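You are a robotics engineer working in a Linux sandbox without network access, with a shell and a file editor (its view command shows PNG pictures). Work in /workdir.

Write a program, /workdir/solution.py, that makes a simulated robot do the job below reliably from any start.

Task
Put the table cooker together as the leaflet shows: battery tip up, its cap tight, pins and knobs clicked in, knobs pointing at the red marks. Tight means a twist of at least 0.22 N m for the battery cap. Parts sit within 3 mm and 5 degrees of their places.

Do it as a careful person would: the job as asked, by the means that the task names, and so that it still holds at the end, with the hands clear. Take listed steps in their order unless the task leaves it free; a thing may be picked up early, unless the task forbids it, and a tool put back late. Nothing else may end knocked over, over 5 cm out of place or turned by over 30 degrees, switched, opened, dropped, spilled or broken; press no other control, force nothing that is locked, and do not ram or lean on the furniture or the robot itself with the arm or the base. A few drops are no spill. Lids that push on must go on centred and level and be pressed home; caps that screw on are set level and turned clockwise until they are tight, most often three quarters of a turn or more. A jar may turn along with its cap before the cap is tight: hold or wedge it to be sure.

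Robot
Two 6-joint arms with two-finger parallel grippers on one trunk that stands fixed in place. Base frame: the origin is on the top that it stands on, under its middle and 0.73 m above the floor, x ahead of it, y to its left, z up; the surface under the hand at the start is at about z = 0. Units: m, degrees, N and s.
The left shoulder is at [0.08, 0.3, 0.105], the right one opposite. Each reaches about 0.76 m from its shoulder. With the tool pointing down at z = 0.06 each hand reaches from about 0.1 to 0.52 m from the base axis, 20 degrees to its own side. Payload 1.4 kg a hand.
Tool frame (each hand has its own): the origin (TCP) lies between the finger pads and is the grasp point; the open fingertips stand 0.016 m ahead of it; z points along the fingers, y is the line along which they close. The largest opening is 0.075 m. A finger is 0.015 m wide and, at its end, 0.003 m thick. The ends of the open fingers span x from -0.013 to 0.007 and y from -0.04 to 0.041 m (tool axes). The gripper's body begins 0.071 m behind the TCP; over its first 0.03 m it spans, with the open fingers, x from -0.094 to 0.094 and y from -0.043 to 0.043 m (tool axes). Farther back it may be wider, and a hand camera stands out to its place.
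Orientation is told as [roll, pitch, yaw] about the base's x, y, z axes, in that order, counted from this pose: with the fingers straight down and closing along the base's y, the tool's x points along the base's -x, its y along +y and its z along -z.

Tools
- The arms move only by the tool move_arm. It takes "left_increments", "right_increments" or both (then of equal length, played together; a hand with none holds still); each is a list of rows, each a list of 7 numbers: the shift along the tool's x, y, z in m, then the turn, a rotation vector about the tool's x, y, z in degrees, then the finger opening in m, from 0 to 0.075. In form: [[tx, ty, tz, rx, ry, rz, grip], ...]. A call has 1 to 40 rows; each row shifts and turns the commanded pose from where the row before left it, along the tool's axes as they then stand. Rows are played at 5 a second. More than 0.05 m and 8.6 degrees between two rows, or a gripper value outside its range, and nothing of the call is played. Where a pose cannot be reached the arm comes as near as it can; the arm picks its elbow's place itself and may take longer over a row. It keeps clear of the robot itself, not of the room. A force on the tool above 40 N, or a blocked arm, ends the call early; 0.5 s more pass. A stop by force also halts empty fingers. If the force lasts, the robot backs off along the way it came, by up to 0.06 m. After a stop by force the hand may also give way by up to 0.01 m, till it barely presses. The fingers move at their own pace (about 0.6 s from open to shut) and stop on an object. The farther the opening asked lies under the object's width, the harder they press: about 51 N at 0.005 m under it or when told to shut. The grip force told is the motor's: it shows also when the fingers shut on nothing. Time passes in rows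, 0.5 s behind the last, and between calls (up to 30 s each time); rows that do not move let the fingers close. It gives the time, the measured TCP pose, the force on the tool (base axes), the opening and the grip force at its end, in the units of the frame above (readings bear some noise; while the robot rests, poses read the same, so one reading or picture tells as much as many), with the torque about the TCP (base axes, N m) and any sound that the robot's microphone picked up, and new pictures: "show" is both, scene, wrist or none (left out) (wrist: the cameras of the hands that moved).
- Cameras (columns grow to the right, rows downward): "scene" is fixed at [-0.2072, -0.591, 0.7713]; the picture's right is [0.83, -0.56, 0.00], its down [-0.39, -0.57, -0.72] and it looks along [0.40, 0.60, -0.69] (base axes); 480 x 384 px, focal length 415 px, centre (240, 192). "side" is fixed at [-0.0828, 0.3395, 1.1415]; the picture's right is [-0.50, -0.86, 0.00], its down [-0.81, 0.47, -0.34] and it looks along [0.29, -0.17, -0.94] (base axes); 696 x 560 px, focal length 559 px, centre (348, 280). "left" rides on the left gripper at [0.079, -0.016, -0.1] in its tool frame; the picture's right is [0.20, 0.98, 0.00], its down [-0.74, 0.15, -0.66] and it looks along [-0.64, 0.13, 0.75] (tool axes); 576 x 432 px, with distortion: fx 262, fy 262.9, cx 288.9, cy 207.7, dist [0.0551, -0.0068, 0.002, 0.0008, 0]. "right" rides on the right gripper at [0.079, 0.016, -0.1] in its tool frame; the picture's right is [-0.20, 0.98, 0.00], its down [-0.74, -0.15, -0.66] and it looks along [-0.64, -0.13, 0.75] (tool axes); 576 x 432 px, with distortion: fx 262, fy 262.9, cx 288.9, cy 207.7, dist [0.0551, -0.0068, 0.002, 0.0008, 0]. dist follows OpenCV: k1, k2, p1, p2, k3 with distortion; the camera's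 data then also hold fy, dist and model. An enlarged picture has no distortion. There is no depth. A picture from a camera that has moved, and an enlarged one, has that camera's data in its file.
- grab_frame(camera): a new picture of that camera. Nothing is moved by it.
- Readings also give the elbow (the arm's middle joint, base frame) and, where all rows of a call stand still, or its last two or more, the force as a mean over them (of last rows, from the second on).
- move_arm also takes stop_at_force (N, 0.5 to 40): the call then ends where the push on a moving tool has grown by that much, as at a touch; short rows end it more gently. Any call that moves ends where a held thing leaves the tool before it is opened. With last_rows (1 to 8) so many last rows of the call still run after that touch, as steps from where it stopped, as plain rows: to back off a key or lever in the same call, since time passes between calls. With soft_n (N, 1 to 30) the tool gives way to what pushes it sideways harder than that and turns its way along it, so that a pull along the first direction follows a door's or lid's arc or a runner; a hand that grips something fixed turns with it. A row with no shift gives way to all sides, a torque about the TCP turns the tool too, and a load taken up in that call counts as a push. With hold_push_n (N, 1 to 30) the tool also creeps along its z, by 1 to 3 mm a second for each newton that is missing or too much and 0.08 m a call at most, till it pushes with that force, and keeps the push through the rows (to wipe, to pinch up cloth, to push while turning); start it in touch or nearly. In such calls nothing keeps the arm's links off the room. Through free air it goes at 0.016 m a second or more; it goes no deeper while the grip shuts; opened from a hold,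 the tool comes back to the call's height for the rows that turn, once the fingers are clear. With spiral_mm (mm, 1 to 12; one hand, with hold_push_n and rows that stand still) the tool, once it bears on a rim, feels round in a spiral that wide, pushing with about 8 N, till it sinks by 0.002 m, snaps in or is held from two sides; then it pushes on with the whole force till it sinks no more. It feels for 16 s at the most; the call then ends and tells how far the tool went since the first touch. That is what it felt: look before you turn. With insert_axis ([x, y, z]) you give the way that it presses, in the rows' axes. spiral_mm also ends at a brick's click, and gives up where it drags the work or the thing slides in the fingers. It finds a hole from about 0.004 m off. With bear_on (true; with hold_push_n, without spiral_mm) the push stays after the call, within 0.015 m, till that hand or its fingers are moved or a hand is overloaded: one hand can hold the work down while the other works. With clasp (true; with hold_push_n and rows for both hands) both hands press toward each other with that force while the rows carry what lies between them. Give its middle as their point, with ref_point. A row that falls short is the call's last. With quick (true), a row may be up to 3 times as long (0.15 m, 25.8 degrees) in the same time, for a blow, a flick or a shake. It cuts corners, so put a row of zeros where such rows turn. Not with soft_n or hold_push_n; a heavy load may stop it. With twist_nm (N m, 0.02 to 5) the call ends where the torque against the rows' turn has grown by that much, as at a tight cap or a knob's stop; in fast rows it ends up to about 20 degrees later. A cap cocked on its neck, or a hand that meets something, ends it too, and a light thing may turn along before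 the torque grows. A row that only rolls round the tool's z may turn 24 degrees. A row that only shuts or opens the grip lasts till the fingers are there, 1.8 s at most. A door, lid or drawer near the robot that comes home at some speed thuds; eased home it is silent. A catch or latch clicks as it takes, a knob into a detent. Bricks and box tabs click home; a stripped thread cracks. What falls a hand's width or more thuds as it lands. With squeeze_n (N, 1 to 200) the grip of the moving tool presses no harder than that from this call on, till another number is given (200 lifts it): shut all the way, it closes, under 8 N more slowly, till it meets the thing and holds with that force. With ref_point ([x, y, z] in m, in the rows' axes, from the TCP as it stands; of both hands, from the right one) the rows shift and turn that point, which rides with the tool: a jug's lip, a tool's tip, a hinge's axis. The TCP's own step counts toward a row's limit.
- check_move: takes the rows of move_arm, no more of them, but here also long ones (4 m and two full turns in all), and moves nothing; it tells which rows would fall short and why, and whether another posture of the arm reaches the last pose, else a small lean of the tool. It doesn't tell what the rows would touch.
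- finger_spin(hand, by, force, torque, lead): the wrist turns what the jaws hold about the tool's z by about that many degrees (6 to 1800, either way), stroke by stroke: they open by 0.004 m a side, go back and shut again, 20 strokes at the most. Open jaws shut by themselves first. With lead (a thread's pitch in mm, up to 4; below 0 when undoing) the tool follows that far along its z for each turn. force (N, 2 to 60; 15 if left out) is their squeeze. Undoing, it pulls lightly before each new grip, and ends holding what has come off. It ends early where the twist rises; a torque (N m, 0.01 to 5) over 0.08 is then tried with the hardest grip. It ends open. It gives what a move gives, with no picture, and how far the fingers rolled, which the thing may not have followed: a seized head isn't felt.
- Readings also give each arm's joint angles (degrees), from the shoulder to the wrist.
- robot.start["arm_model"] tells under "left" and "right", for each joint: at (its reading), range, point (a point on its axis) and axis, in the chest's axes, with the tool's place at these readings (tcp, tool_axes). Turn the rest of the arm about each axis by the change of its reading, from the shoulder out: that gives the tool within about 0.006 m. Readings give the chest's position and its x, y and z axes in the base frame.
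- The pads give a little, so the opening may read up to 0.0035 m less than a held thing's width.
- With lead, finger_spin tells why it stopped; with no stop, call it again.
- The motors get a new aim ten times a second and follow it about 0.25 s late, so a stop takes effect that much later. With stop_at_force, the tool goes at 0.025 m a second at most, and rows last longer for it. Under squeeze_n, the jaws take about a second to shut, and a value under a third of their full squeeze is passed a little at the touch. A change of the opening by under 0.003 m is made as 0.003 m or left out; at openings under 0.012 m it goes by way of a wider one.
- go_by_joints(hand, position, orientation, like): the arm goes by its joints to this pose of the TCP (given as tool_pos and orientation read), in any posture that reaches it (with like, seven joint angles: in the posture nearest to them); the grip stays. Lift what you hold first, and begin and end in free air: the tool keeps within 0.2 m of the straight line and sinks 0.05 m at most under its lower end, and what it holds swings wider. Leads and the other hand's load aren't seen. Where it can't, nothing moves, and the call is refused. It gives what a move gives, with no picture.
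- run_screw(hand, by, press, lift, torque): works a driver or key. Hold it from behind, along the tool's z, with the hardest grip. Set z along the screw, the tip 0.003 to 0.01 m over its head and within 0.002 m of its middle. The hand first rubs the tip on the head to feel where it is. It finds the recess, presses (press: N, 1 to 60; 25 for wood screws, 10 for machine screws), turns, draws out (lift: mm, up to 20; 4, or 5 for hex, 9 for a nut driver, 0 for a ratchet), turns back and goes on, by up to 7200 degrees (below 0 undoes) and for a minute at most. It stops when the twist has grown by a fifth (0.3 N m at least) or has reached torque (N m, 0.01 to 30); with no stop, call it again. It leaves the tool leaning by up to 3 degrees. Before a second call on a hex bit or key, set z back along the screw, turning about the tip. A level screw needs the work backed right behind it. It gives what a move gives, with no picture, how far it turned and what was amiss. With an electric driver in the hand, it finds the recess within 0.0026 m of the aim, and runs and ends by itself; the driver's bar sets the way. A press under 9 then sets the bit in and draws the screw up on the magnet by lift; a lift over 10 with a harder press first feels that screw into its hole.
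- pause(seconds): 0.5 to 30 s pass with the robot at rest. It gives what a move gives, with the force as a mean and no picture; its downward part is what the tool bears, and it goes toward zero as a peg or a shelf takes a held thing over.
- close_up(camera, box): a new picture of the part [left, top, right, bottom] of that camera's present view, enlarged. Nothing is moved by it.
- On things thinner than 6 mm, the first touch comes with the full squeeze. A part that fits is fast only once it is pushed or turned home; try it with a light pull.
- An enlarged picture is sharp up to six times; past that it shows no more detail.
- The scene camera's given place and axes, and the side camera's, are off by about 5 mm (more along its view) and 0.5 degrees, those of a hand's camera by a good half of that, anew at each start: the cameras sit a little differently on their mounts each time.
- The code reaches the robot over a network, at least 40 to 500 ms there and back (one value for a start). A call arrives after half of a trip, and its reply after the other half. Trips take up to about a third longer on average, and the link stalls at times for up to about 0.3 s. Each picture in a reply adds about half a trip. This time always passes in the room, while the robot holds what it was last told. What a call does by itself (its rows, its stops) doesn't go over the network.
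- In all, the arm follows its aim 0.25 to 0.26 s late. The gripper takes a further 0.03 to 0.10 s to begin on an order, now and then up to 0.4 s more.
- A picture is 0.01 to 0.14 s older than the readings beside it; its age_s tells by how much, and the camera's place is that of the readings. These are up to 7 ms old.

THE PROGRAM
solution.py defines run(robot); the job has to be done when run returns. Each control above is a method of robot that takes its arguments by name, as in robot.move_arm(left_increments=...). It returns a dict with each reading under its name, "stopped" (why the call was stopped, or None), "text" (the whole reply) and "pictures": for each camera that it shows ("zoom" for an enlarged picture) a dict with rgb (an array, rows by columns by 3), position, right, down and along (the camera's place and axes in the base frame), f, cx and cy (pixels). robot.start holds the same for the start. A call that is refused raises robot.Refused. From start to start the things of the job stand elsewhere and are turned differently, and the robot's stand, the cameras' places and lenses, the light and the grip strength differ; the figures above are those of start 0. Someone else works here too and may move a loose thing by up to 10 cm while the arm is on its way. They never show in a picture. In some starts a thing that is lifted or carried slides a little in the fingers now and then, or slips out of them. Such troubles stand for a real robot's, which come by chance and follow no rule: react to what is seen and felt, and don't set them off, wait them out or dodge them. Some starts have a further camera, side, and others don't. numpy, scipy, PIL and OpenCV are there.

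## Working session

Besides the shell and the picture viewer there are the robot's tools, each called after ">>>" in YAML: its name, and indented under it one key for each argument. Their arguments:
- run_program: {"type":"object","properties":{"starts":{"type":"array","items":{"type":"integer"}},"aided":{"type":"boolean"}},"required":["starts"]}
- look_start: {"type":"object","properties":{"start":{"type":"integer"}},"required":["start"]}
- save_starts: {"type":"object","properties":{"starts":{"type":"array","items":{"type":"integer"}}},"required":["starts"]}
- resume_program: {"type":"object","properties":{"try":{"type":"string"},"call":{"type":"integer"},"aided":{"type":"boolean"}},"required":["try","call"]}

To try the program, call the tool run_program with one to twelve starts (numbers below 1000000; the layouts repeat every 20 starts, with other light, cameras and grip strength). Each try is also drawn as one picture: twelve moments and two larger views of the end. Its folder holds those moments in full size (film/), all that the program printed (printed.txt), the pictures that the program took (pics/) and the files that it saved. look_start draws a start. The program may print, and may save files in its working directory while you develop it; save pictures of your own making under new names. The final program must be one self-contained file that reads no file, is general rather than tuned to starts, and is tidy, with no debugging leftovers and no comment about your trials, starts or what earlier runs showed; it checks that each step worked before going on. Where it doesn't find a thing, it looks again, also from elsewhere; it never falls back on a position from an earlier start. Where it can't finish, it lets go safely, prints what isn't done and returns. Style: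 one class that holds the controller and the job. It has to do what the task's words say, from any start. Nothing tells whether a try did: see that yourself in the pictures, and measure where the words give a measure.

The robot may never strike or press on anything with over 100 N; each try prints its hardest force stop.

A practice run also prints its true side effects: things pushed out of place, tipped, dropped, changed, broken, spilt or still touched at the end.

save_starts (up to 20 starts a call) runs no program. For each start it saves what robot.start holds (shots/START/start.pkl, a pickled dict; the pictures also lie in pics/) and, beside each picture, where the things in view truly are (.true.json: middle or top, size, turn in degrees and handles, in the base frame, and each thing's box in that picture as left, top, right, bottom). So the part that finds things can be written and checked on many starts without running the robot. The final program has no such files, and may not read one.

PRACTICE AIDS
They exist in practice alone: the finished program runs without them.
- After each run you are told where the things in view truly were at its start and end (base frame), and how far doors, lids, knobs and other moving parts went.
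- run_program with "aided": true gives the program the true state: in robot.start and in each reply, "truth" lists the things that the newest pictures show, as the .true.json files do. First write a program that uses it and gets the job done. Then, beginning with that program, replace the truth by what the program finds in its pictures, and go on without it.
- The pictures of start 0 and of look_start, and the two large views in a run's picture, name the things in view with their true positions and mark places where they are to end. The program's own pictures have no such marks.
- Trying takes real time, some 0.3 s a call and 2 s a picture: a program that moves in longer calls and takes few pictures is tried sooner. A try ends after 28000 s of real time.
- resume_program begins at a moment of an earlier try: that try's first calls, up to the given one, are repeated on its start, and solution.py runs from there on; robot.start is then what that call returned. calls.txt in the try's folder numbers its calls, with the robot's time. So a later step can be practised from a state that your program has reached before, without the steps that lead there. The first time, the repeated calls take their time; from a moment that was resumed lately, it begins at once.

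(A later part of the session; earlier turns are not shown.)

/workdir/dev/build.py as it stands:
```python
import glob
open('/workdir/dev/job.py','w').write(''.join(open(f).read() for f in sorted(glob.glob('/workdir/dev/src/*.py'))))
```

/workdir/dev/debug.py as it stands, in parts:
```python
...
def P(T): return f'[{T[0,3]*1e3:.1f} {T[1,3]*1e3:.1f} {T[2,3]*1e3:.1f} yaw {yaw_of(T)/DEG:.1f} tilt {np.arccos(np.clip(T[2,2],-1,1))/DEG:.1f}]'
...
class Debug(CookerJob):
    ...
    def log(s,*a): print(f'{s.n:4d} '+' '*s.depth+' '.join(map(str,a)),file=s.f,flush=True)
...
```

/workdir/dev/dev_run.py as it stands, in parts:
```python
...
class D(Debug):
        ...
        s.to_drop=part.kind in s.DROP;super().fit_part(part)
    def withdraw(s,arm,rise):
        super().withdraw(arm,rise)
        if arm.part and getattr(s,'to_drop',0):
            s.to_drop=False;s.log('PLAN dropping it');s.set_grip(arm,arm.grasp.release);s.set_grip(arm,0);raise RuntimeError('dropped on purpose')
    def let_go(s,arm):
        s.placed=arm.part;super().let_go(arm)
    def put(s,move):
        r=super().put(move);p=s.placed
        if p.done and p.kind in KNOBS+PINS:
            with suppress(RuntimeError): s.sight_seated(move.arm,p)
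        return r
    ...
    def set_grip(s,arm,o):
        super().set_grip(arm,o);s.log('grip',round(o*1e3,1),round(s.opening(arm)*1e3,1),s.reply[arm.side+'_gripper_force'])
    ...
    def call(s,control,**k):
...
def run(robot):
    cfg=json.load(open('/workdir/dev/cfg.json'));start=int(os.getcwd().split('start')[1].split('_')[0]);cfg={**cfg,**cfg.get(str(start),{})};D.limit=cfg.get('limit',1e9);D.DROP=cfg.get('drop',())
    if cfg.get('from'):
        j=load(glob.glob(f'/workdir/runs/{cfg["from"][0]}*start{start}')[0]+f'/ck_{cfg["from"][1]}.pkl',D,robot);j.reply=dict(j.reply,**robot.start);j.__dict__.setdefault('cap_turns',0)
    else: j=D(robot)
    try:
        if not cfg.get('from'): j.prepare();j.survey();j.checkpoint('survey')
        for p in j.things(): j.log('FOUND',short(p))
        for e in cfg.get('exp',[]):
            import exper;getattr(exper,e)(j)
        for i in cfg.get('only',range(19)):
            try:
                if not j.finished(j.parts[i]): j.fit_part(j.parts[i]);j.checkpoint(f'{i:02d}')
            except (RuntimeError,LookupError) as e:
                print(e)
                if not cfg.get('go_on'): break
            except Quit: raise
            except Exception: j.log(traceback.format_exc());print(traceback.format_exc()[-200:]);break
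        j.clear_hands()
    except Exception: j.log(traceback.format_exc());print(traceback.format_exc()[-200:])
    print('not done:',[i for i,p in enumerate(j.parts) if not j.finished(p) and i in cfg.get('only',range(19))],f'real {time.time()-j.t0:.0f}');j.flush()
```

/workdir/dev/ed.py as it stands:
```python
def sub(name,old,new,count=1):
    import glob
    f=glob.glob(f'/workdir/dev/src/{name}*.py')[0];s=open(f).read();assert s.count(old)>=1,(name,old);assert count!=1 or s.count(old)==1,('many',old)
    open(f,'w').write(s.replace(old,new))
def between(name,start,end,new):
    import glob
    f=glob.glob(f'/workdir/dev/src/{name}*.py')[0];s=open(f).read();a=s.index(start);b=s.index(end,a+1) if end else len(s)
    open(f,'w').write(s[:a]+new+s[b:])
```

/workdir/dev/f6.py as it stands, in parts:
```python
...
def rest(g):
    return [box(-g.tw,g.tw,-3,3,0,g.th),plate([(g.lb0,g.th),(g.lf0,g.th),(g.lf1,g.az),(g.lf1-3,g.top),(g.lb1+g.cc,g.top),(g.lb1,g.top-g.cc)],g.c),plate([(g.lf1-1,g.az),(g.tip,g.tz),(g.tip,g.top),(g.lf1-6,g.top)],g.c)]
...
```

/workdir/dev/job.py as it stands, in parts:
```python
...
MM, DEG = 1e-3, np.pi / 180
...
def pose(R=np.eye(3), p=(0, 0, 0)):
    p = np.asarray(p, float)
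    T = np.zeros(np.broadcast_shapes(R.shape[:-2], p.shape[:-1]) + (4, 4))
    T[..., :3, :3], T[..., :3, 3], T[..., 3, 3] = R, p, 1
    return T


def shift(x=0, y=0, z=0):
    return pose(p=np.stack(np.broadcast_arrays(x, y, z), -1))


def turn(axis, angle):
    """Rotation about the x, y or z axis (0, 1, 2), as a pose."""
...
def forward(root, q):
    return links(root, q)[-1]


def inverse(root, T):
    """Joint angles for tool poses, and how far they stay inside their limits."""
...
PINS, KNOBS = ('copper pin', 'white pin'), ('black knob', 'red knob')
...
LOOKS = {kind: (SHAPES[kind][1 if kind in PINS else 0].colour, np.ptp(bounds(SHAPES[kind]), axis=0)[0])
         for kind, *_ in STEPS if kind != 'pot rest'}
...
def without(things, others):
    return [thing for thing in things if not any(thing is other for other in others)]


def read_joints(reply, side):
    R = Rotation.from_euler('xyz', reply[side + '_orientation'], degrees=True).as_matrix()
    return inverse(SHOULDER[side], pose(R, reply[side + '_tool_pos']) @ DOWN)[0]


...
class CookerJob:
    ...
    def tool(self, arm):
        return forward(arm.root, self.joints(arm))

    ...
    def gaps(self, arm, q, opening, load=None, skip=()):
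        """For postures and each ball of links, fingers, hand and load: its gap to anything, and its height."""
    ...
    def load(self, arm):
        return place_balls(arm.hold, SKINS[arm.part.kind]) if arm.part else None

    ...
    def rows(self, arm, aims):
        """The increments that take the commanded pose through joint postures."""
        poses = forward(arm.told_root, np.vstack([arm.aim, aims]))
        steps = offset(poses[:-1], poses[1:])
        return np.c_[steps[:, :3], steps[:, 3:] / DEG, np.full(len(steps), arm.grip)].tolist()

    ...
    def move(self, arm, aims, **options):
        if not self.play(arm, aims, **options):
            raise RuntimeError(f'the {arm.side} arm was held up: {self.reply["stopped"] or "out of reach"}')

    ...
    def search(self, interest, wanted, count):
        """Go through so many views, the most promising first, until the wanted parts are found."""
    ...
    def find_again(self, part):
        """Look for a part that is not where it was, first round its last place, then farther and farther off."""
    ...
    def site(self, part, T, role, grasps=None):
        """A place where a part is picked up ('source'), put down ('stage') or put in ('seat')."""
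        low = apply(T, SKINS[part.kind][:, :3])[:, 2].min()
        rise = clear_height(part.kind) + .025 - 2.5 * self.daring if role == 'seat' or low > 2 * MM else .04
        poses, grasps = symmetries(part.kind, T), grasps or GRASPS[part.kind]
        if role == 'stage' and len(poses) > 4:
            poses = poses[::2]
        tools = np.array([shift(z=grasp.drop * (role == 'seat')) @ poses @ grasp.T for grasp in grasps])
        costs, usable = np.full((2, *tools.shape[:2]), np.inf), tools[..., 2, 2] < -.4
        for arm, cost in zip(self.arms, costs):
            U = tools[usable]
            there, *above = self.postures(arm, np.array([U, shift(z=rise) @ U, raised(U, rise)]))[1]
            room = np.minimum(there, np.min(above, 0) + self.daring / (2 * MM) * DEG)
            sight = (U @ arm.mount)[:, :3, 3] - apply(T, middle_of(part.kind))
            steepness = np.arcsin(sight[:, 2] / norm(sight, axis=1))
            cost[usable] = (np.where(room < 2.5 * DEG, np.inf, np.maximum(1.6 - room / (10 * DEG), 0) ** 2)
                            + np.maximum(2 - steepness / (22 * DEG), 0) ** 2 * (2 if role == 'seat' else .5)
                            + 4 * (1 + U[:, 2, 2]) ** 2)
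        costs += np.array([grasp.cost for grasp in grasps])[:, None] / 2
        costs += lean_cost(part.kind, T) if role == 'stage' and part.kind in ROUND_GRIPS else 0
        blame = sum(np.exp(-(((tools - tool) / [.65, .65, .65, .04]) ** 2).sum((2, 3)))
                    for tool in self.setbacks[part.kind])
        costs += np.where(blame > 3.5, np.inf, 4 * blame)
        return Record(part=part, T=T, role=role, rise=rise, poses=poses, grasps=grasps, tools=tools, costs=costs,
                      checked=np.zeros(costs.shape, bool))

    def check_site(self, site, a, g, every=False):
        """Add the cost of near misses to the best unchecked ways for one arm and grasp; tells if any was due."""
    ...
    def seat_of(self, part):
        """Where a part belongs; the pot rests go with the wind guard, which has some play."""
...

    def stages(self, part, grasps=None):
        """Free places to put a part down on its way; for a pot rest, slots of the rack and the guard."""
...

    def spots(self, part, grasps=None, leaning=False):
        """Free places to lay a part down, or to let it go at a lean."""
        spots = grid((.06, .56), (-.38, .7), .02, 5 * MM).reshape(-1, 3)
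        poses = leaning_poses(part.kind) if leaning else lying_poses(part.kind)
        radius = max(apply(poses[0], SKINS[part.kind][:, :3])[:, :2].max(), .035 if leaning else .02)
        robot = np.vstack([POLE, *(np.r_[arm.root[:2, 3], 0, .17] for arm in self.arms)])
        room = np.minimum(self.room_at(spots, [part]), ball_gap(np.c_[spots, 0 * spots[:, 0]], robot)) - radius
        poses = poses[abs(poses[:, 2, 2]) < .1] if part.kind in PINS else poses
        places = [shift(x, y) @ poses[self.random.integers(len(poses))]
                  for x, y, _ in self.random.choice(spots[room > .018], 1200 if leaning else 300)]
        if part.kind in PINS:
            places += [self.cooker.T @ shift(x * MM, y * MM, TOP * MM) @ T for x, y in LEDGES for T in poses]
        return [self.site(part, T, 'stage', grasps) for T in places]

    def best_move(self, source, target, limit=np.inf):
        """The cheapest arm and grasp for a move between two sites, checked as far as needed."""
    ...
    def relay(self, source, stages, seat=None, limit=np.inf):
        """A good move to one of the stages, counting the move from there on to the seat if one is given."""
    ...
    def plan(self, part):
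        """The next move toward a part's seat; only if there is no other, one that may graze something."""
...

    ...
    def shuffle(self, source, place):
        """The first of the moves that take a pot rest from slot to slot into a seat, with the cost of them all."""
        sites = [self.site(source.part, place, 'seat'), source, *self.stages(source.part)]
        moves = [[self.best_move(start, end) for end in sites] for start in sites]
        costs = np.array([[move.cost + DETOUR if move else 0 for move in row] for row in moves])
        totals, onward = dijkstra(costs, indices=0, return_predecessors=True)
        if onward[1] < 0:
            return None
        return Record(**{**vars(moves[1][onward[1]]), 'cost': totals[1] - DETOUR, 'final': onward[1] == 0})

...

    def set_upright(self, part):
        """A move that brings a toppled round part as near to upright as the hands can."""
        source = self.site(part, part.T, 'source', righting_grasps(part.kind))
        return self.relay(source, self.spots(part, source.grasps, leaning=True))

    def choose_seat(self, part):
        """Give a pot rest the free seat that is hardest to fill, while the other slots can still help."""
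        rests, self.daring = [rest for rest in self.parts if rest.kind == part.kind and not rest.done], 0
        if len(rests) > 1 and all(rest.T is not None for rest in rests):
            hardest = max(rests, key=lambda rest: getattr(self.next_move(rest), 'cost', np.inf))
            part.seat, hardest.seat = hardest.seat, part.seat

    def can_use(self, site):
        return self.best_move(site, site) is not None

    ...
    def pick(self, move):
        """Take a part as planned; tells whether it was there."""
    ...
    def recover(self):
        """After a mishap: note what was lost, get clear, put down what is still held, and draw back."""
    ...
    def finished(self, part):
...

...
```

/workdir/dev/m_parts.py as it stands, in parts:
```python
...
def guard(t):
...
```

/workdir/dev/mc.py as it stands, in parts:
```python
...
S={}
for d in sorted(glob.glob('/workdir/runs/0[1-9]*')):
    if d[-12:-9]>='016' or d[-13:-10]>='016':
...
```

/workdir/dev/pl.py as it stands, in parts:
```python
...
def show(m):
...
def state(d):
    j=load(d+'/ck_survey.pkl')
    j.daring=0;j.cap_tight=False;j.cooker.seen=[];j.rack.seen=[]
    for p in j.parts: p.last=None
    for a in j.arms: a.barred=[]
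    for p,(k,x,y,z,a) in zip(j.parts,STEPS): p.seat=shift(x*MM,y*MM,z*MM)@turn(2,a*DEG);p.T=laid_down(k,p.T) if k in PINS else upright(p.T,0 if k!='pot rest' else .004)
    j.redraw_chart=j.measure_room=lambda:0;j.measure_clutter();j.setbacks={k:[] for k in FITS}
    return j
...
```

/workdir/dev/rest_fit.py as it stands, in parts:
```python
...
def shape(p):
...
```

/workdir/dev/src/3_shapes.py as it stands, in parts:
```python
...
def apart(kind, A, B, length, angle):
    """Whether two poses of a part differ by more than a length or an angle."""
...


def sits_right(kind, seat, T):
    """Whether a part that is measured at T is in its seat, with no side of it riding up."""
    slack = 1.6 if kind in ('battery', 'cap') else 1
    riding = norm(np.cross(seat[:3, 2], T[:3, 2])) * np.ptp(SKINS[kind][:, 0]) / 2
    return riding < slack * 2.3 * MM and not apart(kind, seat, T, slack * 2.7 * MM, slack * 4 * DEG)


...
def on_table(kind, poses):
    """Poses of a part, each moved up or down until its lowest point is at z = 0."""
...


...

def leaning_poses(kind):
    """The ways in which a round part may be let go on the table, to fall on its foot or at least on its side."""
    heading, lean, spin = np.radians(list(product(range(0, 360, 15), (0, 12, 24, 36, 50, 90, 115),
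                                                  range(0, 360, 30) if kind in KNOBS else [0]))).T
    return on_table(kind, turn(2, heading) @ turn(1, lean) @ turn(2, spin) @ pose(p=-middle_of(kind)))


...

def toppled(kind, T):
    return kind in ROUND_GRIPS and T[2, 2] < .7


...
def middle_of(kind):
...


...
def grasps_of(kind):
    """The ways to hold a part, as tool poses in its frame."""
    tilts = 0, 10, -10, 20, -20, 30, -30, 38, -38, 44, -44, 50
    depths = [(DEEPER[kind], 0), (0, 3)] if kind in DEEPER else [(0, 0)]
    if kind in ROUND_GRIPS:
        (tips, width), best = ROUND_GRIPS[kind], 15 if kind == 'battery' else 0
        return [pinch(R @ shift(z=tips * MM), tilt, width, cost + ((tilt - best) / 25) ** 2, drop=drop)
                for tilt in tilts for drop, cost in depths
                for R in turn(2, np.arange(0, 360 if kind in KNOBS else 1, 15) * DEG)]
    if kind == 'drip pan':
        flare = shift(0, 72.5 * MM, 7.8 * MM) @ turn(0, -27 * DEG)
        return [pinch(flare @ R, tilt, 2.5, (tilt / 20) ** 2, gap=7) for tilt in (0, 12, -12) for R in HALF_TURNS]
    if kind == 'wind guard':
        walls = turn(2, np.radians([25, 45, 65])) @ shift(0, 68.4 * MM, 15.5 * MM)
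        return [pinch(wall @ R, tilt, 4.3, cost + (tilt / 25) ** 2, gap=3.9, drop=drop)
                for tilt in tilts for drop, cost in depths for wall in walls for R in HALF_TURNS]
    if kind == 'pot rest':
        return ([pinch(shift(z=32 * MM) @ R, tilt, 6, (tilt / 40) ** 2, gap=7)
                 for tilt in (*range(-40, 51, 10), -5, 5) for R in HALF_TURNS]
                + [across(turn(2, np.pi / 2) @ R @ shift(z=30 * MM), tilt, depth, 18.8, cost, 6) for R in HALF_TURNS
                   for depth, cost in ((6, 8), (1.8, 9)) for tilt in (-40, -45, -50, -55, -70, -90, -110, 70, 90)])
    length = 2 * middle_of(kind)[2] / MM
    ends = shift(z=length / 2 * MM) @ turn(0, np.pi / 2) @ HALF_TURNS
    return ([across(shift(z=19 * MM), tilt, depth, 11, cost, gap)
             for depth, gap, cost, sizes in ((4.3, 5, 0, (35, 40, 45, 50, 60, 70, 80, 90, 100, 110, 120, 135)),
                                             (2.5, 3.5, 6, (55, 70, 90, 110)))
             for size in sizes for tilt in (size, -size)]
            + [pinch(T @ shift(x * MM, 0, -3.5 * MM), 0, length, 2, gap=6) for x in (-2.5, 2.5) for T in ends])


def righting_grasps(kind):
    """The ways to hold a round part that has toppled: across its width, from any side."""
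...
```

```bash
cd /workdir/dev; python - <<'EOF'
from ed import *
sub('9a','''            room = np.minimum(there, np.min(above, 0) + self.daring / (2 * MM) * DEG)
''','''            room = np.minimum(there + self.daring / (3 * MM) * DEG, np.min(above, 0) + self.daring / (2 * MM) * DEG)
''')
sub('3',"for tilt in (*range(-40, 51, 10), -5, 5) for R","for tilt in (*range(-40, 51, 10), -7, -4, -2, 2, 5) for R")
sub('3','''    return riding < slack * 2.3 * MM and not apart(kind, seat, T, slack * 2.7 * MM, slack * 4 * DEG)
''','''    angle = 2.7 if kind == 'wind guard' else 4 * slack
    return riding < slack * 2.3 * MM and not apart(kind, seat, T, slack * 2.7 * MM, angle * DEG)
''')
EOF
python build.py; (python mc.py '[9,10,11,12]' 10 '[17]' > /tmp/m1.txt 2>&1 &  python mc.py '[8]' 2 > /tmp/m2.txt 2>&1; wait); cat /tmp/m1.txt /tmp/m2.txt
```

```text
17 [4, 4, 6, 10, 7, 5, 4, 6, 6, 4] [1 q3 -4.3] 10: NONE | [3 q3 -2.8] 9: l>top c15.8 t20 l>top c16.3 t20 l>top c17.4 t20 l>top c16.5 t20 l>top c17.4 t20 l>top c16.5 t20 | [3 q3 -2.8] 10: D5 l>top c5.4 t10 D5 l c2.7 t-7 | [6 q3 -3.2] 10: NONE
0 [1, 1] 
1 [1, 1] 
2 [1, 1] 
3 [1, 1] 
4 [1, 1] 
5 [1, 1] 
6 [1, 1] 
7 [2, 1] 
8 [1, 1] 
9 [1, 1] 
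10 [1, 1] 
11 [1, 1] 
12 [1, 1] 
13 [1, 1] 
14 [1, 1] 
15 [2, 1] 
16 [1, 1] 
17 [1, 1] 
18 [1, 1] 
19 [1, 1] 
```

```bash
cd /workdir/dev; cat > t9.py <<'EOF'
from pl import *
import glob
d=[d for d in sorted(glob.glob('/workdir/runs/0[1-9]*')) if int(d.split('start')[1])%20==17 and os.path.exists(d+'/ck_survey.pkl')][-1]
rng=np.random.default_rng(5)
G=[(g,f"{np.arccos(-g.T[2,2])/DEG*np.sign(-g.T[2,0]+1e-9):.0f}{'a' if g.width>.01 else ''}") for g in GRASPS['pot rest']]
for k in range(7):
    j=state(d)
    for a in j.arms:
        a.zero=rng.normal(size=6)*np.repeat([.6,2.5],3)*DEG;a.reading=a.park-a.zero
        a.root=pose(p=-(forward(a.told_root,a.home+a.zero)-forward(a.told_root,a.home))[:3,3])@a.told_root
    if k not in eval(sys.argv[1]): continue
    for p in j.parts[:9]: p.T=j.seat_of(p);p.done=True
    print(k,j.left.zero/DEG)
    p=j.parts[9]
    j.daring=5*MM
    sites=[('rack%d'%i,j.site(j.parts[9+i],j.parts[9+i].T,'source')) for i in range(4)]
    sites+=[('seat%d%s'%(i,'r'*k),j.site(p,j.seat_of(j.parts[9+i])@HALF_TURNS[k],'seat')) for i in range(4) for k in (0,1)]
    for n,s in sites:
        for a,g in np.ndindex(s.costs.shape[:2]):
            while j.check_site(s,a,g): pass
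        c=s.costs.min(2)
        print(n,' '.join(f"{'lr'[a]}{'eo'[g%2]}{G[g][1]}" for a,g in np.ndindex(c.shape) if c[a,g]<99 and g<30))
    for i in range(9,13):
        p=j.parts[i];j.choose_seat(p)
        for s in range(6):
            m=j.plan(p)
            if not m: print(i,'NONE',P(j.seat_of(p)));break
            w=m.source.part;w.T,p.T=p.T,w.T;print(i,j.daring,P(m.take),P(m.put),show(m));p.T=m.target.T
            if m.final: break
        p.T=j.seat_of(p);p.done=True
EOF
python t9.py '[1,3]'
```

```text
1 [-0.57  0.96  0.12 -4.33 -0.21 -2.91]
rack0 lo0 lo10 lo20 lo30 lo-4 lo-2 lo2 lo5
rack1 lo0 lo10 lo20 lo30 lo2 lo5
rack2 lo10 lo20 lo30 lo40 lo5
rack3 lo20 lo30 lo40 lo50
seat0 lo-40 lo-30 lo-20 le-10 le0 le10 le20 le30 le40 le50 le-7 le-4 le-2 le2 le5
seat0r le-40 le-30 le-20 lo-10 lo0 lo10 lo20 lo30 lo40 lo50 lo-7 lo-4 lo-2 lo2 lo5
seat1 le-40 le-30 le-20 lo0 lo10 lo20 lo30 lo40 lo50 lo-4 lo-2 lo2 lo5
seat1r lo-40 lo-30 lo-20 le0 le10 le20 le30 le40 le50 le-4 le-2 le2 le5
seat2 lo0 lo10 lo20 lo30 lo40 lo50 lo-4 lo-2 lo2 lo5
seat2r le0 le10 le20 le30 le40 le50 le-4 le-2 le2 le5
seat3 lo-40 lo-30 lo-20 le-10 lo-10 le0 lo0 le10 lo10 le20 le30 le40 le50 le-7 lo-7 le-4 lo-4 le-2 lo-2 le2 lo2 le5 lo5
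seat3r le-40 le-30 le-20 le-10 lo-10 le0 lo0 le10 lo10 lo20 lo30 lo40 lo50 le-7 lo-7 le-4 lo-4 le-2 lo-2 le2 lo2 le5 lo5
9 0.0 [427.2 546.9 4.0 yaw -99.9 tilt 0.0] [334.4 322.0 64.0 yaw 142.2 tilt 0.0] l>top c16.4 t20
9 0.0025 [352.3 560.1 4.0 yaw -99.9 tilt 0.0] [239.6 395.5 64.0 yaw -37.8 tilt 0.0] l c2.1 t2
10 NONE [250.2 311.3 64.0 yaw 52.2 tilt 0.0]
11 0.0 [464.6 540.4 4.0 yaw -99.9 tilt 0.0] [323.8 406.1 64.0 yaw -127.8 tilt 0.0] l c0.6 t20
12 0.0 [334.4 322.0 64.0 yaw 142.2 tilt 0.0] [334.4 322.0 64.0 yaw 142.2 tilt 0.0] l c0.4 t20
3 [-0.65 -0.81  0.13 -2.77  2.93  1.79]
rack0 lo0 lo10 lo20 lo30 lo-2 lo2 lo5
rack1 lo10 lo20 lo30 lo2 lo5
rack2 lo10 lo20 lo30 lo40
rack3 lo20 lo30 lo40 lo50
seat0 lo-40 lo-30 lo-20 lo-10 le0 le10 le20 le30 le40 le50 le-7 lo-7 le-4 le-2 le2 le5
seat0r le-40 le-30 le-20 le-10 lo0 lo10 lo20 lo30 lo40 lo50 le-7 lo-7 lo-4 lo-2 lo2 lo5
seat1 le-40 lo0 lo10 lo20 lo30 lo40 lo50 lo-4 lo-2 lo2 lo5
seat1r lo-40 le0 le10 le20 le30 le40 le50 le-4 le-2 le2 le5
seat2 lo0 lo10 lo20 lo30 lo40 lo50 lo-2 lo2 lo5
seat2r le0 le10 le20 le30 le40 le50 le-2 le2 le5
seat3 lo-40 lo-30 lo-20 le-10 lo-10 le0 lo0 le10 le20 le30 le40 le50 le-7 lo-7 le-4 lo-4 le-2 lo-2 le2 lo2 le5 lo5
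seat3r le-40 le-30 le-20 le-10 lo-10 le0 lo0 lo10 lo20 lo30 lo40 lo50 le-7 lo-7 le-4 lo-4 le-2 lo-2 le2 lo2 le5 lo5
9 0.0 [427.2 546.9 4.0 yaw -99.9 tilt 0.0] [334.4 322.0 64.0 yaw 142.2 tilt 0.0] l>top c15.8 t20
9 0.0 [389.7 553.5 4.0 yaw -99.9 tilt 0.0] [323.8 406.1 64.0 yaw -127.8 tilt 0.0] l>top c16.3 t20
9 0.0 [323.8 406.1 64.0 yaw -127.8 tilt 0.0] [250.2 311.3 64.0 yaw -127.8 tilt 0.0] l>top c17.4 t20
9 0.0 [250.2 311.3 64.0 yaw -127.8 tilt 0.0] [323.8 406.1 64.0 yaw -127.8 tilt 0.0] l>top c16.5 t20
9 0.0 [323.8 406.1 64.0 yaw -127.8 tilt 0.0] [250.2 311.3 64.0 yaw -127.8 tilt 0.0] l>top c17.4 t20
9 0.0 [250.2 311.3 64.0 yaw -127.8 tilt 0.0] [323.8 406.1 64.0 yaw -127.8 tilt 0.0] l>top c16.5 t20
10 0.005 [352.3 560.1 4.0 yaw -99.9 tilt 0.0] [250.2 311.3 64.0 yaw -127.8 tilt 0.0] l>top c5.4 t10
10 0.005 [250.2 311.3 64.0 yaw -127.8 tilt 0.0] [250.2 311.3 64.0 yaw 52.2 tilt 0.0] l c2.7 t-7
11 0.0 [464.6 540.4 4.0 yaw -99.9 tilt 0.0] [323.8 406.1 64.0 yaw -127.8 tilt 0.0] l c0.8 t20
12 0.0 [334.4 322.0 64.0 yaw 142.2 tilt 0.0] [334.4 322.0 64.0 yaw 142.2 tilt 0.0] l c0.4 t20
```

```bash
cd /workdir/dev; python - <<'EOF'
from ed import *
sub('9a','''        sites = [self.site(source.part, place, 'seat'), source, *self.stages(source.part)]
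        moves = [[self.best_move(start, end) for end in sites] for start in sites]
''','''        ends = [self.site(source.part, place, 'seat'), source, *self.stages(source.part)]
        starts = [self.site(source.part, end.T, 'source') for end in ends]
        moves = [[self.best_move(start, end) for start in starts] for end in ends]
''')
sub('9a',"vars(moves[1][onward[1]])","vars(moves[onward[1]][1])")
between('9a','''        rests, self.daring = [rest''','''    def can_use''','''        def hardship(rest):
            return getattr(self.plan(rest), 'cost', np.inf) + 4 * self.daring / MM

        rests = [rest for rest in self.parts if rest.kind == part.kind and not rest.done]
        if len(rests) > 1 and all(rest.T is not None for rest in rests):
            hardest = max(rests, key=hardship)
            part.seat, hardest.seat = hardest.seat, part.seat

''')
EOF
python build.py; python lint.py; (python mc.py '[9,10,11,12]' 12 '[17]' > /tmp/m1.txt 2>&1 &  python mc.py '[9,10,11,12]' 4 '[4,6,16]' > /tmp/m2.txt 2>&1; wait); cat /tmp/m1.txt /tmp/m2.txt
```

```text
2616 lines
17 [4, 5, 6, 6, 6, 5, 6, 6, 6, 4, 5, 4] 
4 [5, 6, 5, 6] 
6 [5, 5, 5, 5] 
16 [4, 5, 5, 4] 
```

```bash
cd /workdir/dev; python - <<'EOF'
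import re,glob
import numpy as np
for d in sorted(glob.glob('/workdir/runs/02[45]*')):
    L=open(d+'/log.txt').read().split('\n');out=[];req=None;g=None
    for l in L:
        m=re.search(r'SEATED wind guard.*\[(.*)\]',l)
        if m: g=float(m[1].split()[5])
        m=re.search(r'> sight_seat \w+ \[(\S+) (\S+) (\S+) yaw (\S+) .*pot rest',l)
        if m: req=np.array(list(map(float,m.groups())))
        m=re.search(r'< sight_seat \[(\S+) (\S+) (\S+) yaw (\S+)',l)
        if m and req is not None:
            if req[2]>50: out.append((float(m[4])-req[3]+180)%360-180)
            req=None
    if out: print(d[-12:],g,' '.join(f'{x:.1f}' for x in out[2::3]))
EOF
```

```text
024_start120 -0.3 -0.2 0.0 -0.1 -0.1
024_start122 -0.1 -0.6 -0.4 -0.7 -1.1
024_start124 1.7 0.7 0.5 0.4 0.4 0.4
024_start125 0.9 -0.5 -0.5 -0.5 -0.4
024_start127 0.6 -0.2 -0.2 0.1 -0.1
024_start133 0.2 0.1 0.0 0.1 0.3
024_start136 -0.3 0.8 0.6 0.5 0.5
025_start143 0.6 -0.8 -0.7 -1.0 -0.3
025_start146 -0.9 0.2 0.0 0.1 -0.2 -0.2
025_start149 -1.7 -0.5 -0.3 -0.3 -0.4
025_start150 0.4 -0.6 -0.4 -0.3 -0.7
025_start151 0.1 -0.5 -0.3 -0.4 -0.3
025_start152 3.9 -0.2 -0.1 -0.3 0.1
025_start154 0.1 0.1 0.1 0.1 0.5
025_start155 -0.2 0.4 -0.1 0.5 0.4
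025_start157 1.2 -0.2 1.9 1.0 -1.5 -1.6 -3.1 -1.5
025_start158 0.4 -0.1 0.4 0.1 0.0
025_start159 0.1 -0.5 -0.4 -0.3 -0.3
```

```bash
cd /workdir/dev; for d in /workdir/runs/025*; do grep CHECKPOINT $d/log.txt | tail -1; done; grep -h "PLAN" /workdir/runs/025*start146/log.txt | grep -i "ring cover" | cut -c1-170; df -h /workdir | tail -1; du -sh /workdir/runs
```

```text
 932 CHECKPOINT 18 real 5056 cpu 265 clock 2247.1 rss 359 at 15:40:21
1034 CHECKPOINT 17 real 5041 cpu 257 clock 2319.7 rss 363 at 15:40:57
 607 CHECKPOINT 06 real 2167 cpu 175 clock 1363.2 rss 356 at 14:52:13
1004 CHECKPOINT 18 real 4827 cpu 242 clock 2208.3 rss 361 at 15:37:23
 971 CHECKPOINT 18 real 4659 cpu 234 clock 2082.8 rss 352 at 15:33:37
1086 CHECKPOINT 17 real 5270 cpu 240 clock 2402.9 rss 356 at 15:44:49
 889 CHECKPOINT 15 real 4944 cpu 226 clock 2151.1 rss 356 at 15:37:32
 933 CHECKPOINT 18 real 4637 cpu 243 clock 2048.9 rss 357 at 15:34:17
1050 CHECKPOINT 17 real 5256 cpu 253 clock 2372.4 rss 367 at 15:42:45
 576 CHECKPOINT 08 real 2587 cpu 146 clock 1431.7 rss 367 at 14:58:18
1034 CHECKPOINT 18 real 5052 cpu 291 clock 2327.8 rss 354 at 15:40:17
1055 CHECKPOINT 18 real 5199 cpu 239 clock 2267.0 rss 368 at 15:41:50
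 452   PLAN ring cover 0.0025 left final=True c15.5 t50 [559.5 689.1 0.0 yaw 30.0 tilt 0.0] -> [318.7 357.5 84.0 yaw -14.4 tilt 0.0] cpu 1
 462   PLAN ring cover 0.0025 left final=True c16.6 t50 [559.5 689.1 0.0 yaw 60.0 tilt 0.0] -> [318.7 357.5 84.0 yaw -14.4 tilt 0.0] cpu 1
/dev/vda        252G   54G   28G  66% /
51G	/workdir/runs
```

```bash
cd /workdir/runs; du -sh 025* | head -3; du -sh 025*143/*/ ; for r in 01* 020* 021* 022* 023*; do rm -rf $r/snap $r/ov; done; df -h /workdir | tail -1; cd /workdir/dev; python - <<'EOF'
from pl import *
import glob
j=load(glob.glob('/workdir/runs/025*start146')[0]+'/ck_05.pkl');j.FITS=False
p=j.parts[6];m=j.plan(p);print(show(m),j.daring)
s=m.source
for a,g in np.ndindex(s.costs.shape[:2]):
    while j.check_site(s,a,g,every=True): pass
for a,g,k in zip(*np.where(s.costs<99)):
    q=inverse(j.arms[a].root,s.tools[g,k])[0];gap,h=j.gaps(j.arms[a],q[None],s.grasps[g].opening,skip=[p]);f=2*len(FINGER_BALLS)
    print(a,g,k,s.costs[a,g,k].round(1),'gap',(gap[0,:f].min()*1e3).round(1),(gap[0,f:].min()*1e3).round(1),'h',(h[0,:f].min()*1e3).round(1),(h[0,f:].min()*1e3).round(1),q/DEG)
EOF
sed -n '/^ 452/,/^ 475/p' /workdir/runs/025*start146/log.txt | cut -c1-200 | head -40
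```

```text
639M	025_start143
680M	025_start146
712M	025_start148
2.3M	025_start143/film/
14M	025_start143/ov/
79M	025_start143/pics/
482M	025_start143/snap/
/dev/vda        252G   23G   60G  28% /
l c15.5 t50 0.0025
0 11 1 7.6 gap 17.6 20.9 h 4.4 0.1 [43.44 61.6  44.72 28.51 25.1  22.86]
0 11 2 6.9 gap 22.5 36.7 h 4.4 0.1 [41.68 57.37 53.43 20.97 16.56 14.2 ]
0 11 3 6.9 gap 18.4 31.1 h 4.4 0.1 [39.75 55.32 57.64 17.14  7.56  6.18]
0 11 4 6.9 gap 16.4 23.4 h 4.4 0.1 [37.74 54.86 58.58 16.29 -1.64 -1.57]
0 11 5 6.9 gap 16.7 13.9 h 4.4 0.1 [ 35.74  55.89  56.44  18.28 -10.78  -9.39]
0 11 6 6.9 gap 19.1 4.5 h 4.4 0.1 [ 33.86  58.65  50.73  23.42 -19.63 -17.61]
 452     SEATED crown v452 score 0.90 [ 0.2  0.3  0.4 -0.1  0.3  0. ]
 452    < check_seat True cpu 1.5
 452   < put True cpu 4.5
 452  < advance None cpu 5.5
 452 < fit_part None cpu 8.7
 452 CHECKPOINT 05 real 1615 cpu 94 clock 939.1 rss 363 at 14:43:51
 452 > fit_part ring cover[559.5 689.1 0.0 yaw -0.0 tilt 0.0] 
 452  > advance ring cover[559.5 689.1 0.0 yaw -0.0 tilt 0.0] 
 452   PLAN ring cover 0.0025 left final=True c15.5 t50 [559.5 689.1 0.0 yaw 30.0 tilt 0.0] -> [318.7 357.5 84.0 yaw -14.4 tilt 0.0] cpu 1
 452   > pick  
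 452    > approach  
 455     > sight_part left ring cover[559.5 689.1 0.0 yaw -0.0 tilt 0.0] [559.5 689.1 0.0 yaw -0.0 tilt 0.0] 0.022 
 456      match ring cover v456 merit 0.77 score 0.81
 456     < sight_part [561.8 688.6 4.3 yaw -0.0 tilt 0.9] cpu 0.3
 457     settle x1 [ 1.1  1.3  0.6 -0.1 -0.2  0.1] sag [ 0.09 -0.33  0.16 -0.5   0.    0.05]
 458     STOPPED stopped in row 10 (left hand): the force on the tool passed its limit at 40 N (the readings are from after the stop); the commanded pose is now the measured one
 458    ! approach: RuntimeError('the left arm was held up: stopped in row 10 (left hand): the force on the tool passed its limit at 40 N (the readings are from after the stop); the commanded pose is 
 458   ! pick: RuntimeError('the left arm was held up: stopped in row 10 (left hand): the force on the tool passed its limit at 40 N (the readings are from after the stop); the commanded pose is now t
 458  ! advance: RuntimeError('the left arm was held up: stopped in row 10 (left hand): the force on the tool passed its limit at 40 N (the readings are from after the stop); the commanded pose is now
 458  > recover  
 462  > advance ring cover[559.5 689.1 0.0 yaw -0.0 tilt 0.0] 
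 462   PLAN ring cover 0.0025 left final=True c16.6 t50 [559.5 689.1 0.0 yaw 60.0 tilt 0.0] -> [318.7 357.5 84.0 yaw -14.4 tilt 0.0] cpu 1
 462   > pick  
 462    > approach  
 465     > sight_part left ring cover[559.5 689.1 0.0 yaw -0.0 tilt 0.0] [559.5 689.1 0.0 yaw -0.0 tilt 0.0] 0.022 
 466      match ring cover v466 merit 0.77 score 0.80
 466     < sight_part [564.6 687.3 4.4 yaw -0.0 tilt 1.0] cpu 0.3
 468     settle x2 [-3.7 -0.2 -4.4 -0.  -0.3 -0.1] sag [-0.04 -0.76  0.5  -0.23 -0.22 -0.01]
 470     settle x2 [ 0.2 -2.5 -1.7  0.2 -0.1 -0.1] sag [-0.05 -0.66  0.16 -0.51 -0.08 -0.03]
 470     > sight_part left ring cover[559.5 689.1 0.0 yaw -0.0 tilt 0.0] [564.6 687.3 4.4 yaw -0.0 tilt 1.0] 0.008 
 471      match ring cover v471 merit 0.76 score 0.85
 471     < sight_part [562.2 688.4 4.3 yaw -0.0 tilt 0.9] cpu 0.4
 474     settle x3 [ 1.6  0.1  0.9 -0.2  0.1  0. ] sag [-0.1  -0.47  0.23 -0.46 -0.22  0.01]
 474    < approach [562.2 688.4 4.3 yaw -0.0 tilt 0.9] cpu 1.0
 475    grip 0.0 57.7 58.6
```

```bash
cd /workdir/dev; cat t7.py; python t7.py | cut -c1-230; cat exper.py | head -20
```

```text
import glob,re
for d in sorted(glob.glob('/workdir/runs/02[0-5]_start*')):
    try: L=open(d+'/log.txt').read().split('\n')
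    except: continue
    kind=None;picks=sum('< pick True' in l for l in L);out=[]
    for i,l in enumerate(L):
        if '> fit_part' in l: kind=l.split('fit_part ')[1].split('[')[0]
        if 'STOPPED' in l and 'left the tool' in l:
            f=next((k for k in L[i:i+300] if '> search arr' in k and 'yaw' in k),'')
            out.append(f'{kind}@{l.split()[0]} '+(re.search(r'\[(.*)\]',f)[1] if f else '?'))
    if out or d[-12:-9]>='024': print(d[14:],picks,out)
021_start79 16 ['crown cover@459 ?']
023_start106 1 ['drip pan@160 ?']
023_start111 9 ['crown@575 ?']
023_start118 12 ['wind guard@651 ?']
023_start79 2 ['copper pin@219 ?']
024_start120 22 []
024_start122 22 ['pot rest@594 389.6 526.7 4.0 yaw -90.2 tilt 0.0']
024_start124 20 []
024_start125 25 []
024_start127 24 ['wind guard@536 297.4 -10.8 32.2 yaw 24.3 tilt 29.0']
024_start128 12 []
024_start129 4 []
024_start133 25 []
024_start135 6 []
024_start136 20 []
024_start137 18 []
024_start139 0 []
025_start143 20 []
025_start146 24 []
025_start148 20 ['crown@363 511.4 -269.6 18.2 yaw 89.2 tilt 90.6', 'ring cover@567 479.8 418.8 0.0 yaw -38.5 tilt 0.0']
025_start149 20 []
025_start150 22 []
025_start151 22 []
025_start152 20 []
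025_start154 21 []
025_start155 26 ['flame ring@410 390.9 444.5 0.0 yaw 2.1 tilt 0.0']
025_start157 14 []
025_start158 22 []
025_start159 22 []
from debug import *
def trials(j,plan):
    normal=j.insert
    def insert(arm,seat):
        kind=arm.part.kind;engage=FITS[kind][0]*MM;seen=j.sight_seat(arm,seat,kind);j.lower(arm,seen,engage+.018,speed=.05,rows=3);lo=CookerJob.lower
        for n,(dx,dy) in enumerate(plan):
            j.settle(arm,shift(z=engage+6*MM)@seen@inv(arm.hold),1.5*MM,1)
            j.sight_load(arm);seen=j.sight_seat(arm,seat,kind)
            place=shift(dx*MM,dy*MM)@seen;at=lambda:((j.tool(arm)@arm.hold-seen)[:3,3]*1e3).round(1)
            j.settle(arm,shift(z=engage+3*MM)@place@inv(arm.hold),.6*MM,2);a=at()
            h=lo(j,arm,place,engage-2*MM,speed=.012,rows=7);b=at();h=lo(j,arm,place,h-2*MM,speed=.015,rows=7,force=3);c=at();d=''
            t,cl,n0=time.time(),j.reply['clock'],j.n
            if h>engage-1.5*MM: j.feel_round(arm,place,h);d=f'{at()} calls {j.n-n0}'
            j.log('TRIAL',kind,dx,dy,a,b,c,d,f'real {time.time()-t:.0f} sim {j.reply["clock"]-cl:.0f}' if d else '')
        j.insert=normal;normal(arm,seat)
    j.insert=insert
def seek(j): trials(j,((2.5,1),(-1,2.7),(-2,-2),(1,-2)))
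def show_rest(j):
    normal=j.put
    def put(move):
```

```bash
cd /workdir/dev; python - <<'EOF'
s=open('dev_run.py').read()
a=s.index("    def withdraw(s,arm,rise):");b=s.index("    def let_go(s,arm):")
s=s[:a]+'''    def move(s,arm,aims,**k):
        if arm.part and getattr(s,'to_drop',0) and sys._getframe(1).f_code.co_name=='make_way':
            s.to_drop=False;n=int(min(len(aims)-4,36)*np.random.default_rng().uniform(.1,.9))+1;aims=np.array(aims[:n+4]);R=s.rows(arm,aims)
            for r in R[n:]: r[6]=float(min(arm.grasp.release+.004,OPEN))
            s.call('move_arm',**{arm.side+'_increments':R});arm.aim=aims[-1];s.log('PLAN dropped it',P(s.tool(arm)@arm.hold));s.set_grip(arm,0);raise RuntimeError('dropped on purpose')
        super().move(arm,aims,**k)
    def topple(s,p,lean):
        import job
        keep=job.lean_cost,job.leaning_poses
        for goal in (90,180)[:lean//90]:
            h,sp=np.radians(list(product(range(0,360,15),range(0,360,30) if p.kind in KNOBS else [0]))).T
            job.lean_cost=lambda k,T:abs(np.arccos(np.clip(T[2,2],-1,1))/DEG-goal)/3
            job.leaning_poses=lambda k:on_table(k,np.vstack([turn(2,h)@turn(1,(goal-d)*DEG)@turn(2,sp)@pose(p=-middle_of(k)) for d in (0,15)]))
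            s.daring=2.5*MM;m=s.set_upright(p);job.lean_cost,job.leaning_poses=keep
            s.log('PLAN topple',p.name,m and f'{m.arm.side} c{m.cost:.1f} {P(m.put)}')
            try: m and s.pick(m) and s.put(m)
            except RuntimeError as e: s.log('PLAN topple failed',e);s.recover()
            if p.T is None and goal<lean: s.find_again(p)
'''+s[b:]
s=s.replace("""                if not j.finished(j.parts[i]): j.fit_part""","""                if str(i) in cfg.get('topple',{}): j.topple(j.parts[i],cfg['topple'][str(i)])
                D.DROP=[j.parts[i].kind]*(i in cfg.get('drop',()))
                if not j.finished(j.parts[i]): j.fit_part""")
open('dev_run.py','w').write(s)
import json
cfg={"limit":2700,"go_on":1,
"160":{"only":[3,5,7],"topple":{"5":90,"7":180}},
"161":{"only":[13,3,5],"topple":{"5":180,"13":90}},
"162":{"only":[17,13,18],"topple":{"17":90,"13":90,"18":90}},
"163":{"only":[13,14,17,18],"drop":[13,14,17,18]},
"165":{"only":[0,8,9,10,11],"drop":[9,10,11]},
"167":{"only":[0,8,9,10,11],"drop":[9,10,11]},
"168":{"only":[0,8,9,10,11],"drop":[9,10,11]},
"169":{"only":[0,1,2,3],"drop":[1,2,3]},
"170":{"only":[0,1,2,3],"drop":[1,2,3]},
"171":{"only":[3,4,5,6,7],"drop":[4,5,6,7]},
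"172":{"only":[15,13,17,18,14],"drop":[13,14,15,17,18]},
"173":{"only":[0,3,5,7,8],"drop":[0,5,7,8]}}
json.dump(cfg,open('cfg.json','w'))
EOF
cat > t10.py <<'EOF'
from pl import *
import glob
for d in sorted(glob.glob('/workdir/runs/025*'))[:3]:
  for i,lean in ((5,90),(13,90),(17,100),(7,180)):
    j=state(d);p=j.parts[i];rng=np.random.default_rng(i);t=time.time()
    p.T=on_table(p.kind,shift(*p.T[:2,3])@turn(2,rng.uniform(0,6.3))@turn(1,lean*DEG)@turn(2,rng.uniform(0,6.3))@pose(p=-middle_of(p.kind)))
    o=f'{d[-3:]} {p.kind} {P(p.T)}'
    for k in range(4):
        m=j.plan(p)
        if not m: o+=' NONE';break
        U=[T@m.grasp.T for T in (m.take,m.put)]
        o+=f' | D{j.daring*1e3} {show(m)} tool {np.arccos(-U[0][2,2])/DEG:.0f},{np.arccos(-U[1][2,2])/DEG:.0f} lean {np.arccos(min(m.put[2,2],1))/DEG:.0f}'
        l=np.arccos(min(m.put[2,2],1))/DEG
        if l<37: break
        p.T=on_table(p.kind,shift(*m.put[:2,3])@turn(2,np.arctan2(m.put[1,2],m.put[0,2]))@turn(1,np.pi/2)@pose(p=-middle_of(p.kind)))
    print(o,f'{time.time()-t:.0f}s',flush=True)
EOF
python t10.py
```

```text
143 crown [494.1 -241.3 13.0 yaw -159.4 tilt 90.0] | D0.0 r>stage c8.1 t-66 tool 27,42 lean 24 4s
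143 battery [445.3 -304.9 16.5 yaw -137.8 tilt 90.0] | D0.0 r>stage c31.0 t90 tool 1,54 lean 36 3s
143 black knob [329.9 -266.6 17.6 yaw 41.2 tilt 100.0] | D0.0 r>stage c11.5 t78 tool 22,42 lean 36 8s
143 crown cover [162.4 -279.7 14.0 yaw 81.8 tilt 180.0] | D0.0 r>stage c39.6 t150 tool 30,38 lean 115 | D0.0 l>stage c6.3 t-54 tool 36,32 lean 24 15s
146 crown [501.8 -92.8 13.0 yaw -159.4 tilt 90.0] | D0.0 r>stage c13.0 t78 tool 12,42 lean 36 5s
146 battery [422.8 -143.2 16.5 yaw -137.8 tilt 90.0] | D0.0 r>stage c29.2 t-90 tool 1,54 lean 36 2s
146 black knob [122.1 -145.3 17.6 yaw 41.2 tilt 100.0] | D0.0 r>stage c9.1 t66 tool 40,42 lean 24 8s
146 crown cover [618.7 -175.8 14.0 yaw 81.8 tilt 180.0] | D0.0 r>stage c39.5 t-150 tool 30,38 lean 115 | D0.0 l>stage c5.4 t54 tool 36,42 lean 12 25s
148 crown [479.2 -285.6 13.0 yaw -159.4 tilt 90.0] | D0.0 r>stage c12.6 t-78 tool 12,42 lean 36 5s
148 battery [442.8 -345.5 16.5 yaw -137.8 tilt 90.0] | D0.0 r>stage c35.6 t114 tool 26,24 lean 90 | D0.0 r>stage c28.7 t90 tool 10,54 lean 36 4s
148 black knob [316.5 -303.3 17.6 yaw 41.2 tilt 100.0] | D0.0 r>stage c11.2 t78 tool 28,43 lean 36 9s
148 crown cover [540.5 -257.1 14.0 yaw 81.8 tilt 180.0] | D0.0 r>stage c37.3 t-150 tool 30,38 lean 115 | D0.0 l>stage c9.6 t-78 tool 12,42 lean 36 11s
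```

```bash
cd /workdir/dev; python - <<'EOF'
from ed import *
between('3','def leaning_poses','def toppled','''def tipping_angle(kind):
    return np.arctan2(LOOKS[kind][1] / 2, middle_of(kind)[2])


def leaning_poses(kind):
    """The ways in which a round part may be let go on the table, to fall on its foot or else on its side."""
    leans = *np.linspace(0, .75 * tipping_angle(kind), 4) / DEG, 90, 115
    spins = range(0, 360, 30) if kind in KNOBS else [0]
    heading, lean, spin = np.radians(list(product(range(0, 360, 15), leans, spins))).T
    return on_table(kind, turn(2, heading) @ turn(1, lean) @ turn(2, spin) @ pose(p=-middle_of(kind)))


def lean_cost(kind, T):
    """A cost for letting a round part go at a lean, which grows as it gets likelier to fall over."""
    lean = np.arccos(min(T[2, 2], 1))
    return 3 * (lean > DEG) + 3 * lean + 14 * min(lean / tipping_angle(kind), 1) ** 3


''')
between('9a','    def set_upright','    def choose_seat','''    def set_upright(self, part):
        """A move that puts a toppled round part back on its foot, or lays it where that can be done."""
        source = self.site(part, part.T, 'source', righting_grasps(part.kind))
        spots = self.spots(part, source.grasps, leaning=True)
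        lying = [spot for spot in spots if spot.T[2, 2] < .1]
        standing = merged(without(spots, lying))
        return self.best_move(source, standing) or self.relay(source, lying, standing) or self.relay(source, lying)

''')
sub('6','''def read_joints(''','''def merged(sites):
    """One site that offers the poses of several."""
    arrays = {name: np.concatenate([getattr(site, name) for site in sites], axis)
              for name, axis in (('poses', 0), ('tools', 1), ('costs', 2), ('checked', 2))}
    return Record(**{**vars(sites[0]), **arrays})


def read_joints(''')
s=open('dev_run.py').read()
s=s.replace("s.daring=2.5*MM;m=s.set_upright(p);","s.daring=2.5*MM;so=s.site(p,p.T,'source',righting_grasps(p.kind));m=s.relay(so,s.spots(p,so.grasps,True));")
open('dev_run.py','w').write(s)
s=open('t10.py').read()
s=s.replace("default_rng(i)","default_rng(i+int(d[-3:]))").replace("l<37","l<80").replace("[:3]:","[int(sys.argv[1])::2][:3]:")
open('t10.py','w').write(s)
EOF
python build.py; python lint.py; (python t10.py 0 > /tmp/m1.txt 2>&1 & python t10.py 1 >/tmp/m2.txt 2>&1; wait); cat /tmp/m1.txt /tmp/m2.txt
```

```text
2631 lines
Still running in the background as job /tmp/bash_jobs.1000/f4d97f296337 (pid 13911).
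```

```bash
cat /tmp/m1.txt /tmp/m2.txt; ps aux | grep t10 | head -3
```

```text
143 crown [505.0 -243.1 13.0 yaw 140.1 tilt 90.0] | D0.0 r>stage c6.0 t-42 tool 49,42 lean 0 9s
143 battery [446.2 -350.9 16.5 yaw 140.1 tilt 90.0] | D0.0 r>stage c9.0 t66 tool 30,52 lean 14 8s
143 black knob [349.8 -272.9 17.6 yaw 125.2 tilt 100.0] | D0.0 r>stage c8.2 t-54 tool 46,30 lean 25 9s
143 crown cover [162.4 -279.7 14.0 yaw -154.2 tilt 180.0] | D0.0 r>stage c25.3 t150 tool 30,35 lean 115 | D0.0 l>stage c6.0 t54 tool 36,38 lean 16 115s
148 crown [472.9 -291.7 12.9 yaw -112.4 tilt 90.0] | D0.0 r>stage c21.9 t102 tool 14,12 lean 90 | D0.0 r>stage c5.2 t-42 tool 48,42 lean 0 163s
148 battery [493.3 -373.9 16.3 yaw 79.2 tilt 90.0] | D0.0 r>stage c6.0 t-54 tool 37,47 lean 7 12s
148 black knob [336.8 -317.0 17.5 yaw 94.8 tilt 100.0] | D0.0 r>stage c8.3 t-54 tool 47,30 lean 25 10s
148 crown cover [540.5 -257.1 14.0 yaw -7.4 tilt 180.0] | D0.0 r>stage c24.1 t-150 tool 30,38 lean 115 | D0.0 l>stage c6.0 t-54 tool 37,38 lean 16 217s
146 crown [516.7 -103.5 13.0 yaw -92.5 tilt 90.0] | D0.0 r>stage c6.7 t-54 tool 36,42 lean 12 11s
146 battery [431.6 -137.6 16.3 yaw -157.6 tilt 90.0] | D0.0 r>stage c21.7 t-102 tool 14,12 lean 90 | D0.0 r>stage c2.7 t-42 tool 48,42 lean 0 57s
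146 black knob [124.9 -143.8 18.7 yaw 66.2 tilt 100.0] | D0.0 r>stage c13.3 t-78 tool 24,40 lean 38 8s
146 crown cover [618.7 -175.8 14.0 yaw -38.8 tilt 180.0] | D0.0 r>stage c26.0 t-150 tool 30,38 lean 115 | D0.0 l>stage c5.2 t54 tool 36,38 lean 16 116s
149 crown [89.3 -162.9 12.8 yaw 120.7 tilt 90.0] | D0.0 r>stage c16.2 t-78 tool 17,44 lean 37 4s
149 battery [319.5 -341.5 16.4 yaw 115.9 tilt 90.0] | D0.0 r>stage c8.4 t66 tool 28,52 lean 14 7s
149 black knob [376.1 -392.6 17.5 yaw -6.0 tilt 100.0] | D0.0 r>stage c23.0 t126 tool 26,46 lean 90 | D0.0 l>stage c5.0 t-42 tool 48,42 lean 0 102s
149 crown cover [115.0 -411.3 14.0 yaw -131.5 tilt 180.0] | D0.0 r>stage c24.8 t150 tool 30,38 lean 115 | D0.0 l>stage c6.5 t-54 tool 36,38 lean 16 131s
151 crown [290.7 -419.0 13.0 yaw 140.1 tilt 90.0] | D0.0 r>stage c6.7 t54 tool 40,42 lean 12 18s
151 battery [407.3 -383.5 16.5 yaw 116.4 tilt 90.0] | D0.0 r>stage c9.7 t66 tool 32,52 lean 14 10s
151 black knob [352.8 -369.6 18.5 yaw -137.6 tilt 100.0] | D0.0 r>stage c8.1 t-54 tool 48,41 lean 13 10s
agent    14072  0.0  0.0   4320  2672 ?        S    16:27   0:00 grep t10
```

```bash
pkill -f t10.py; cd /workdir/dev; python - <<'EOF'
from ed import *
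sub('9a',"1200 if leaning else 300","600 if leaning else 300")
EOF
python build.py; python lint.py; cp job.py job_v026.py; cat /workdir/solution.py
```

```text
2631 lines
import sys;sys.path.insert(0,'/workdir/dev')
from dev_run import run
```

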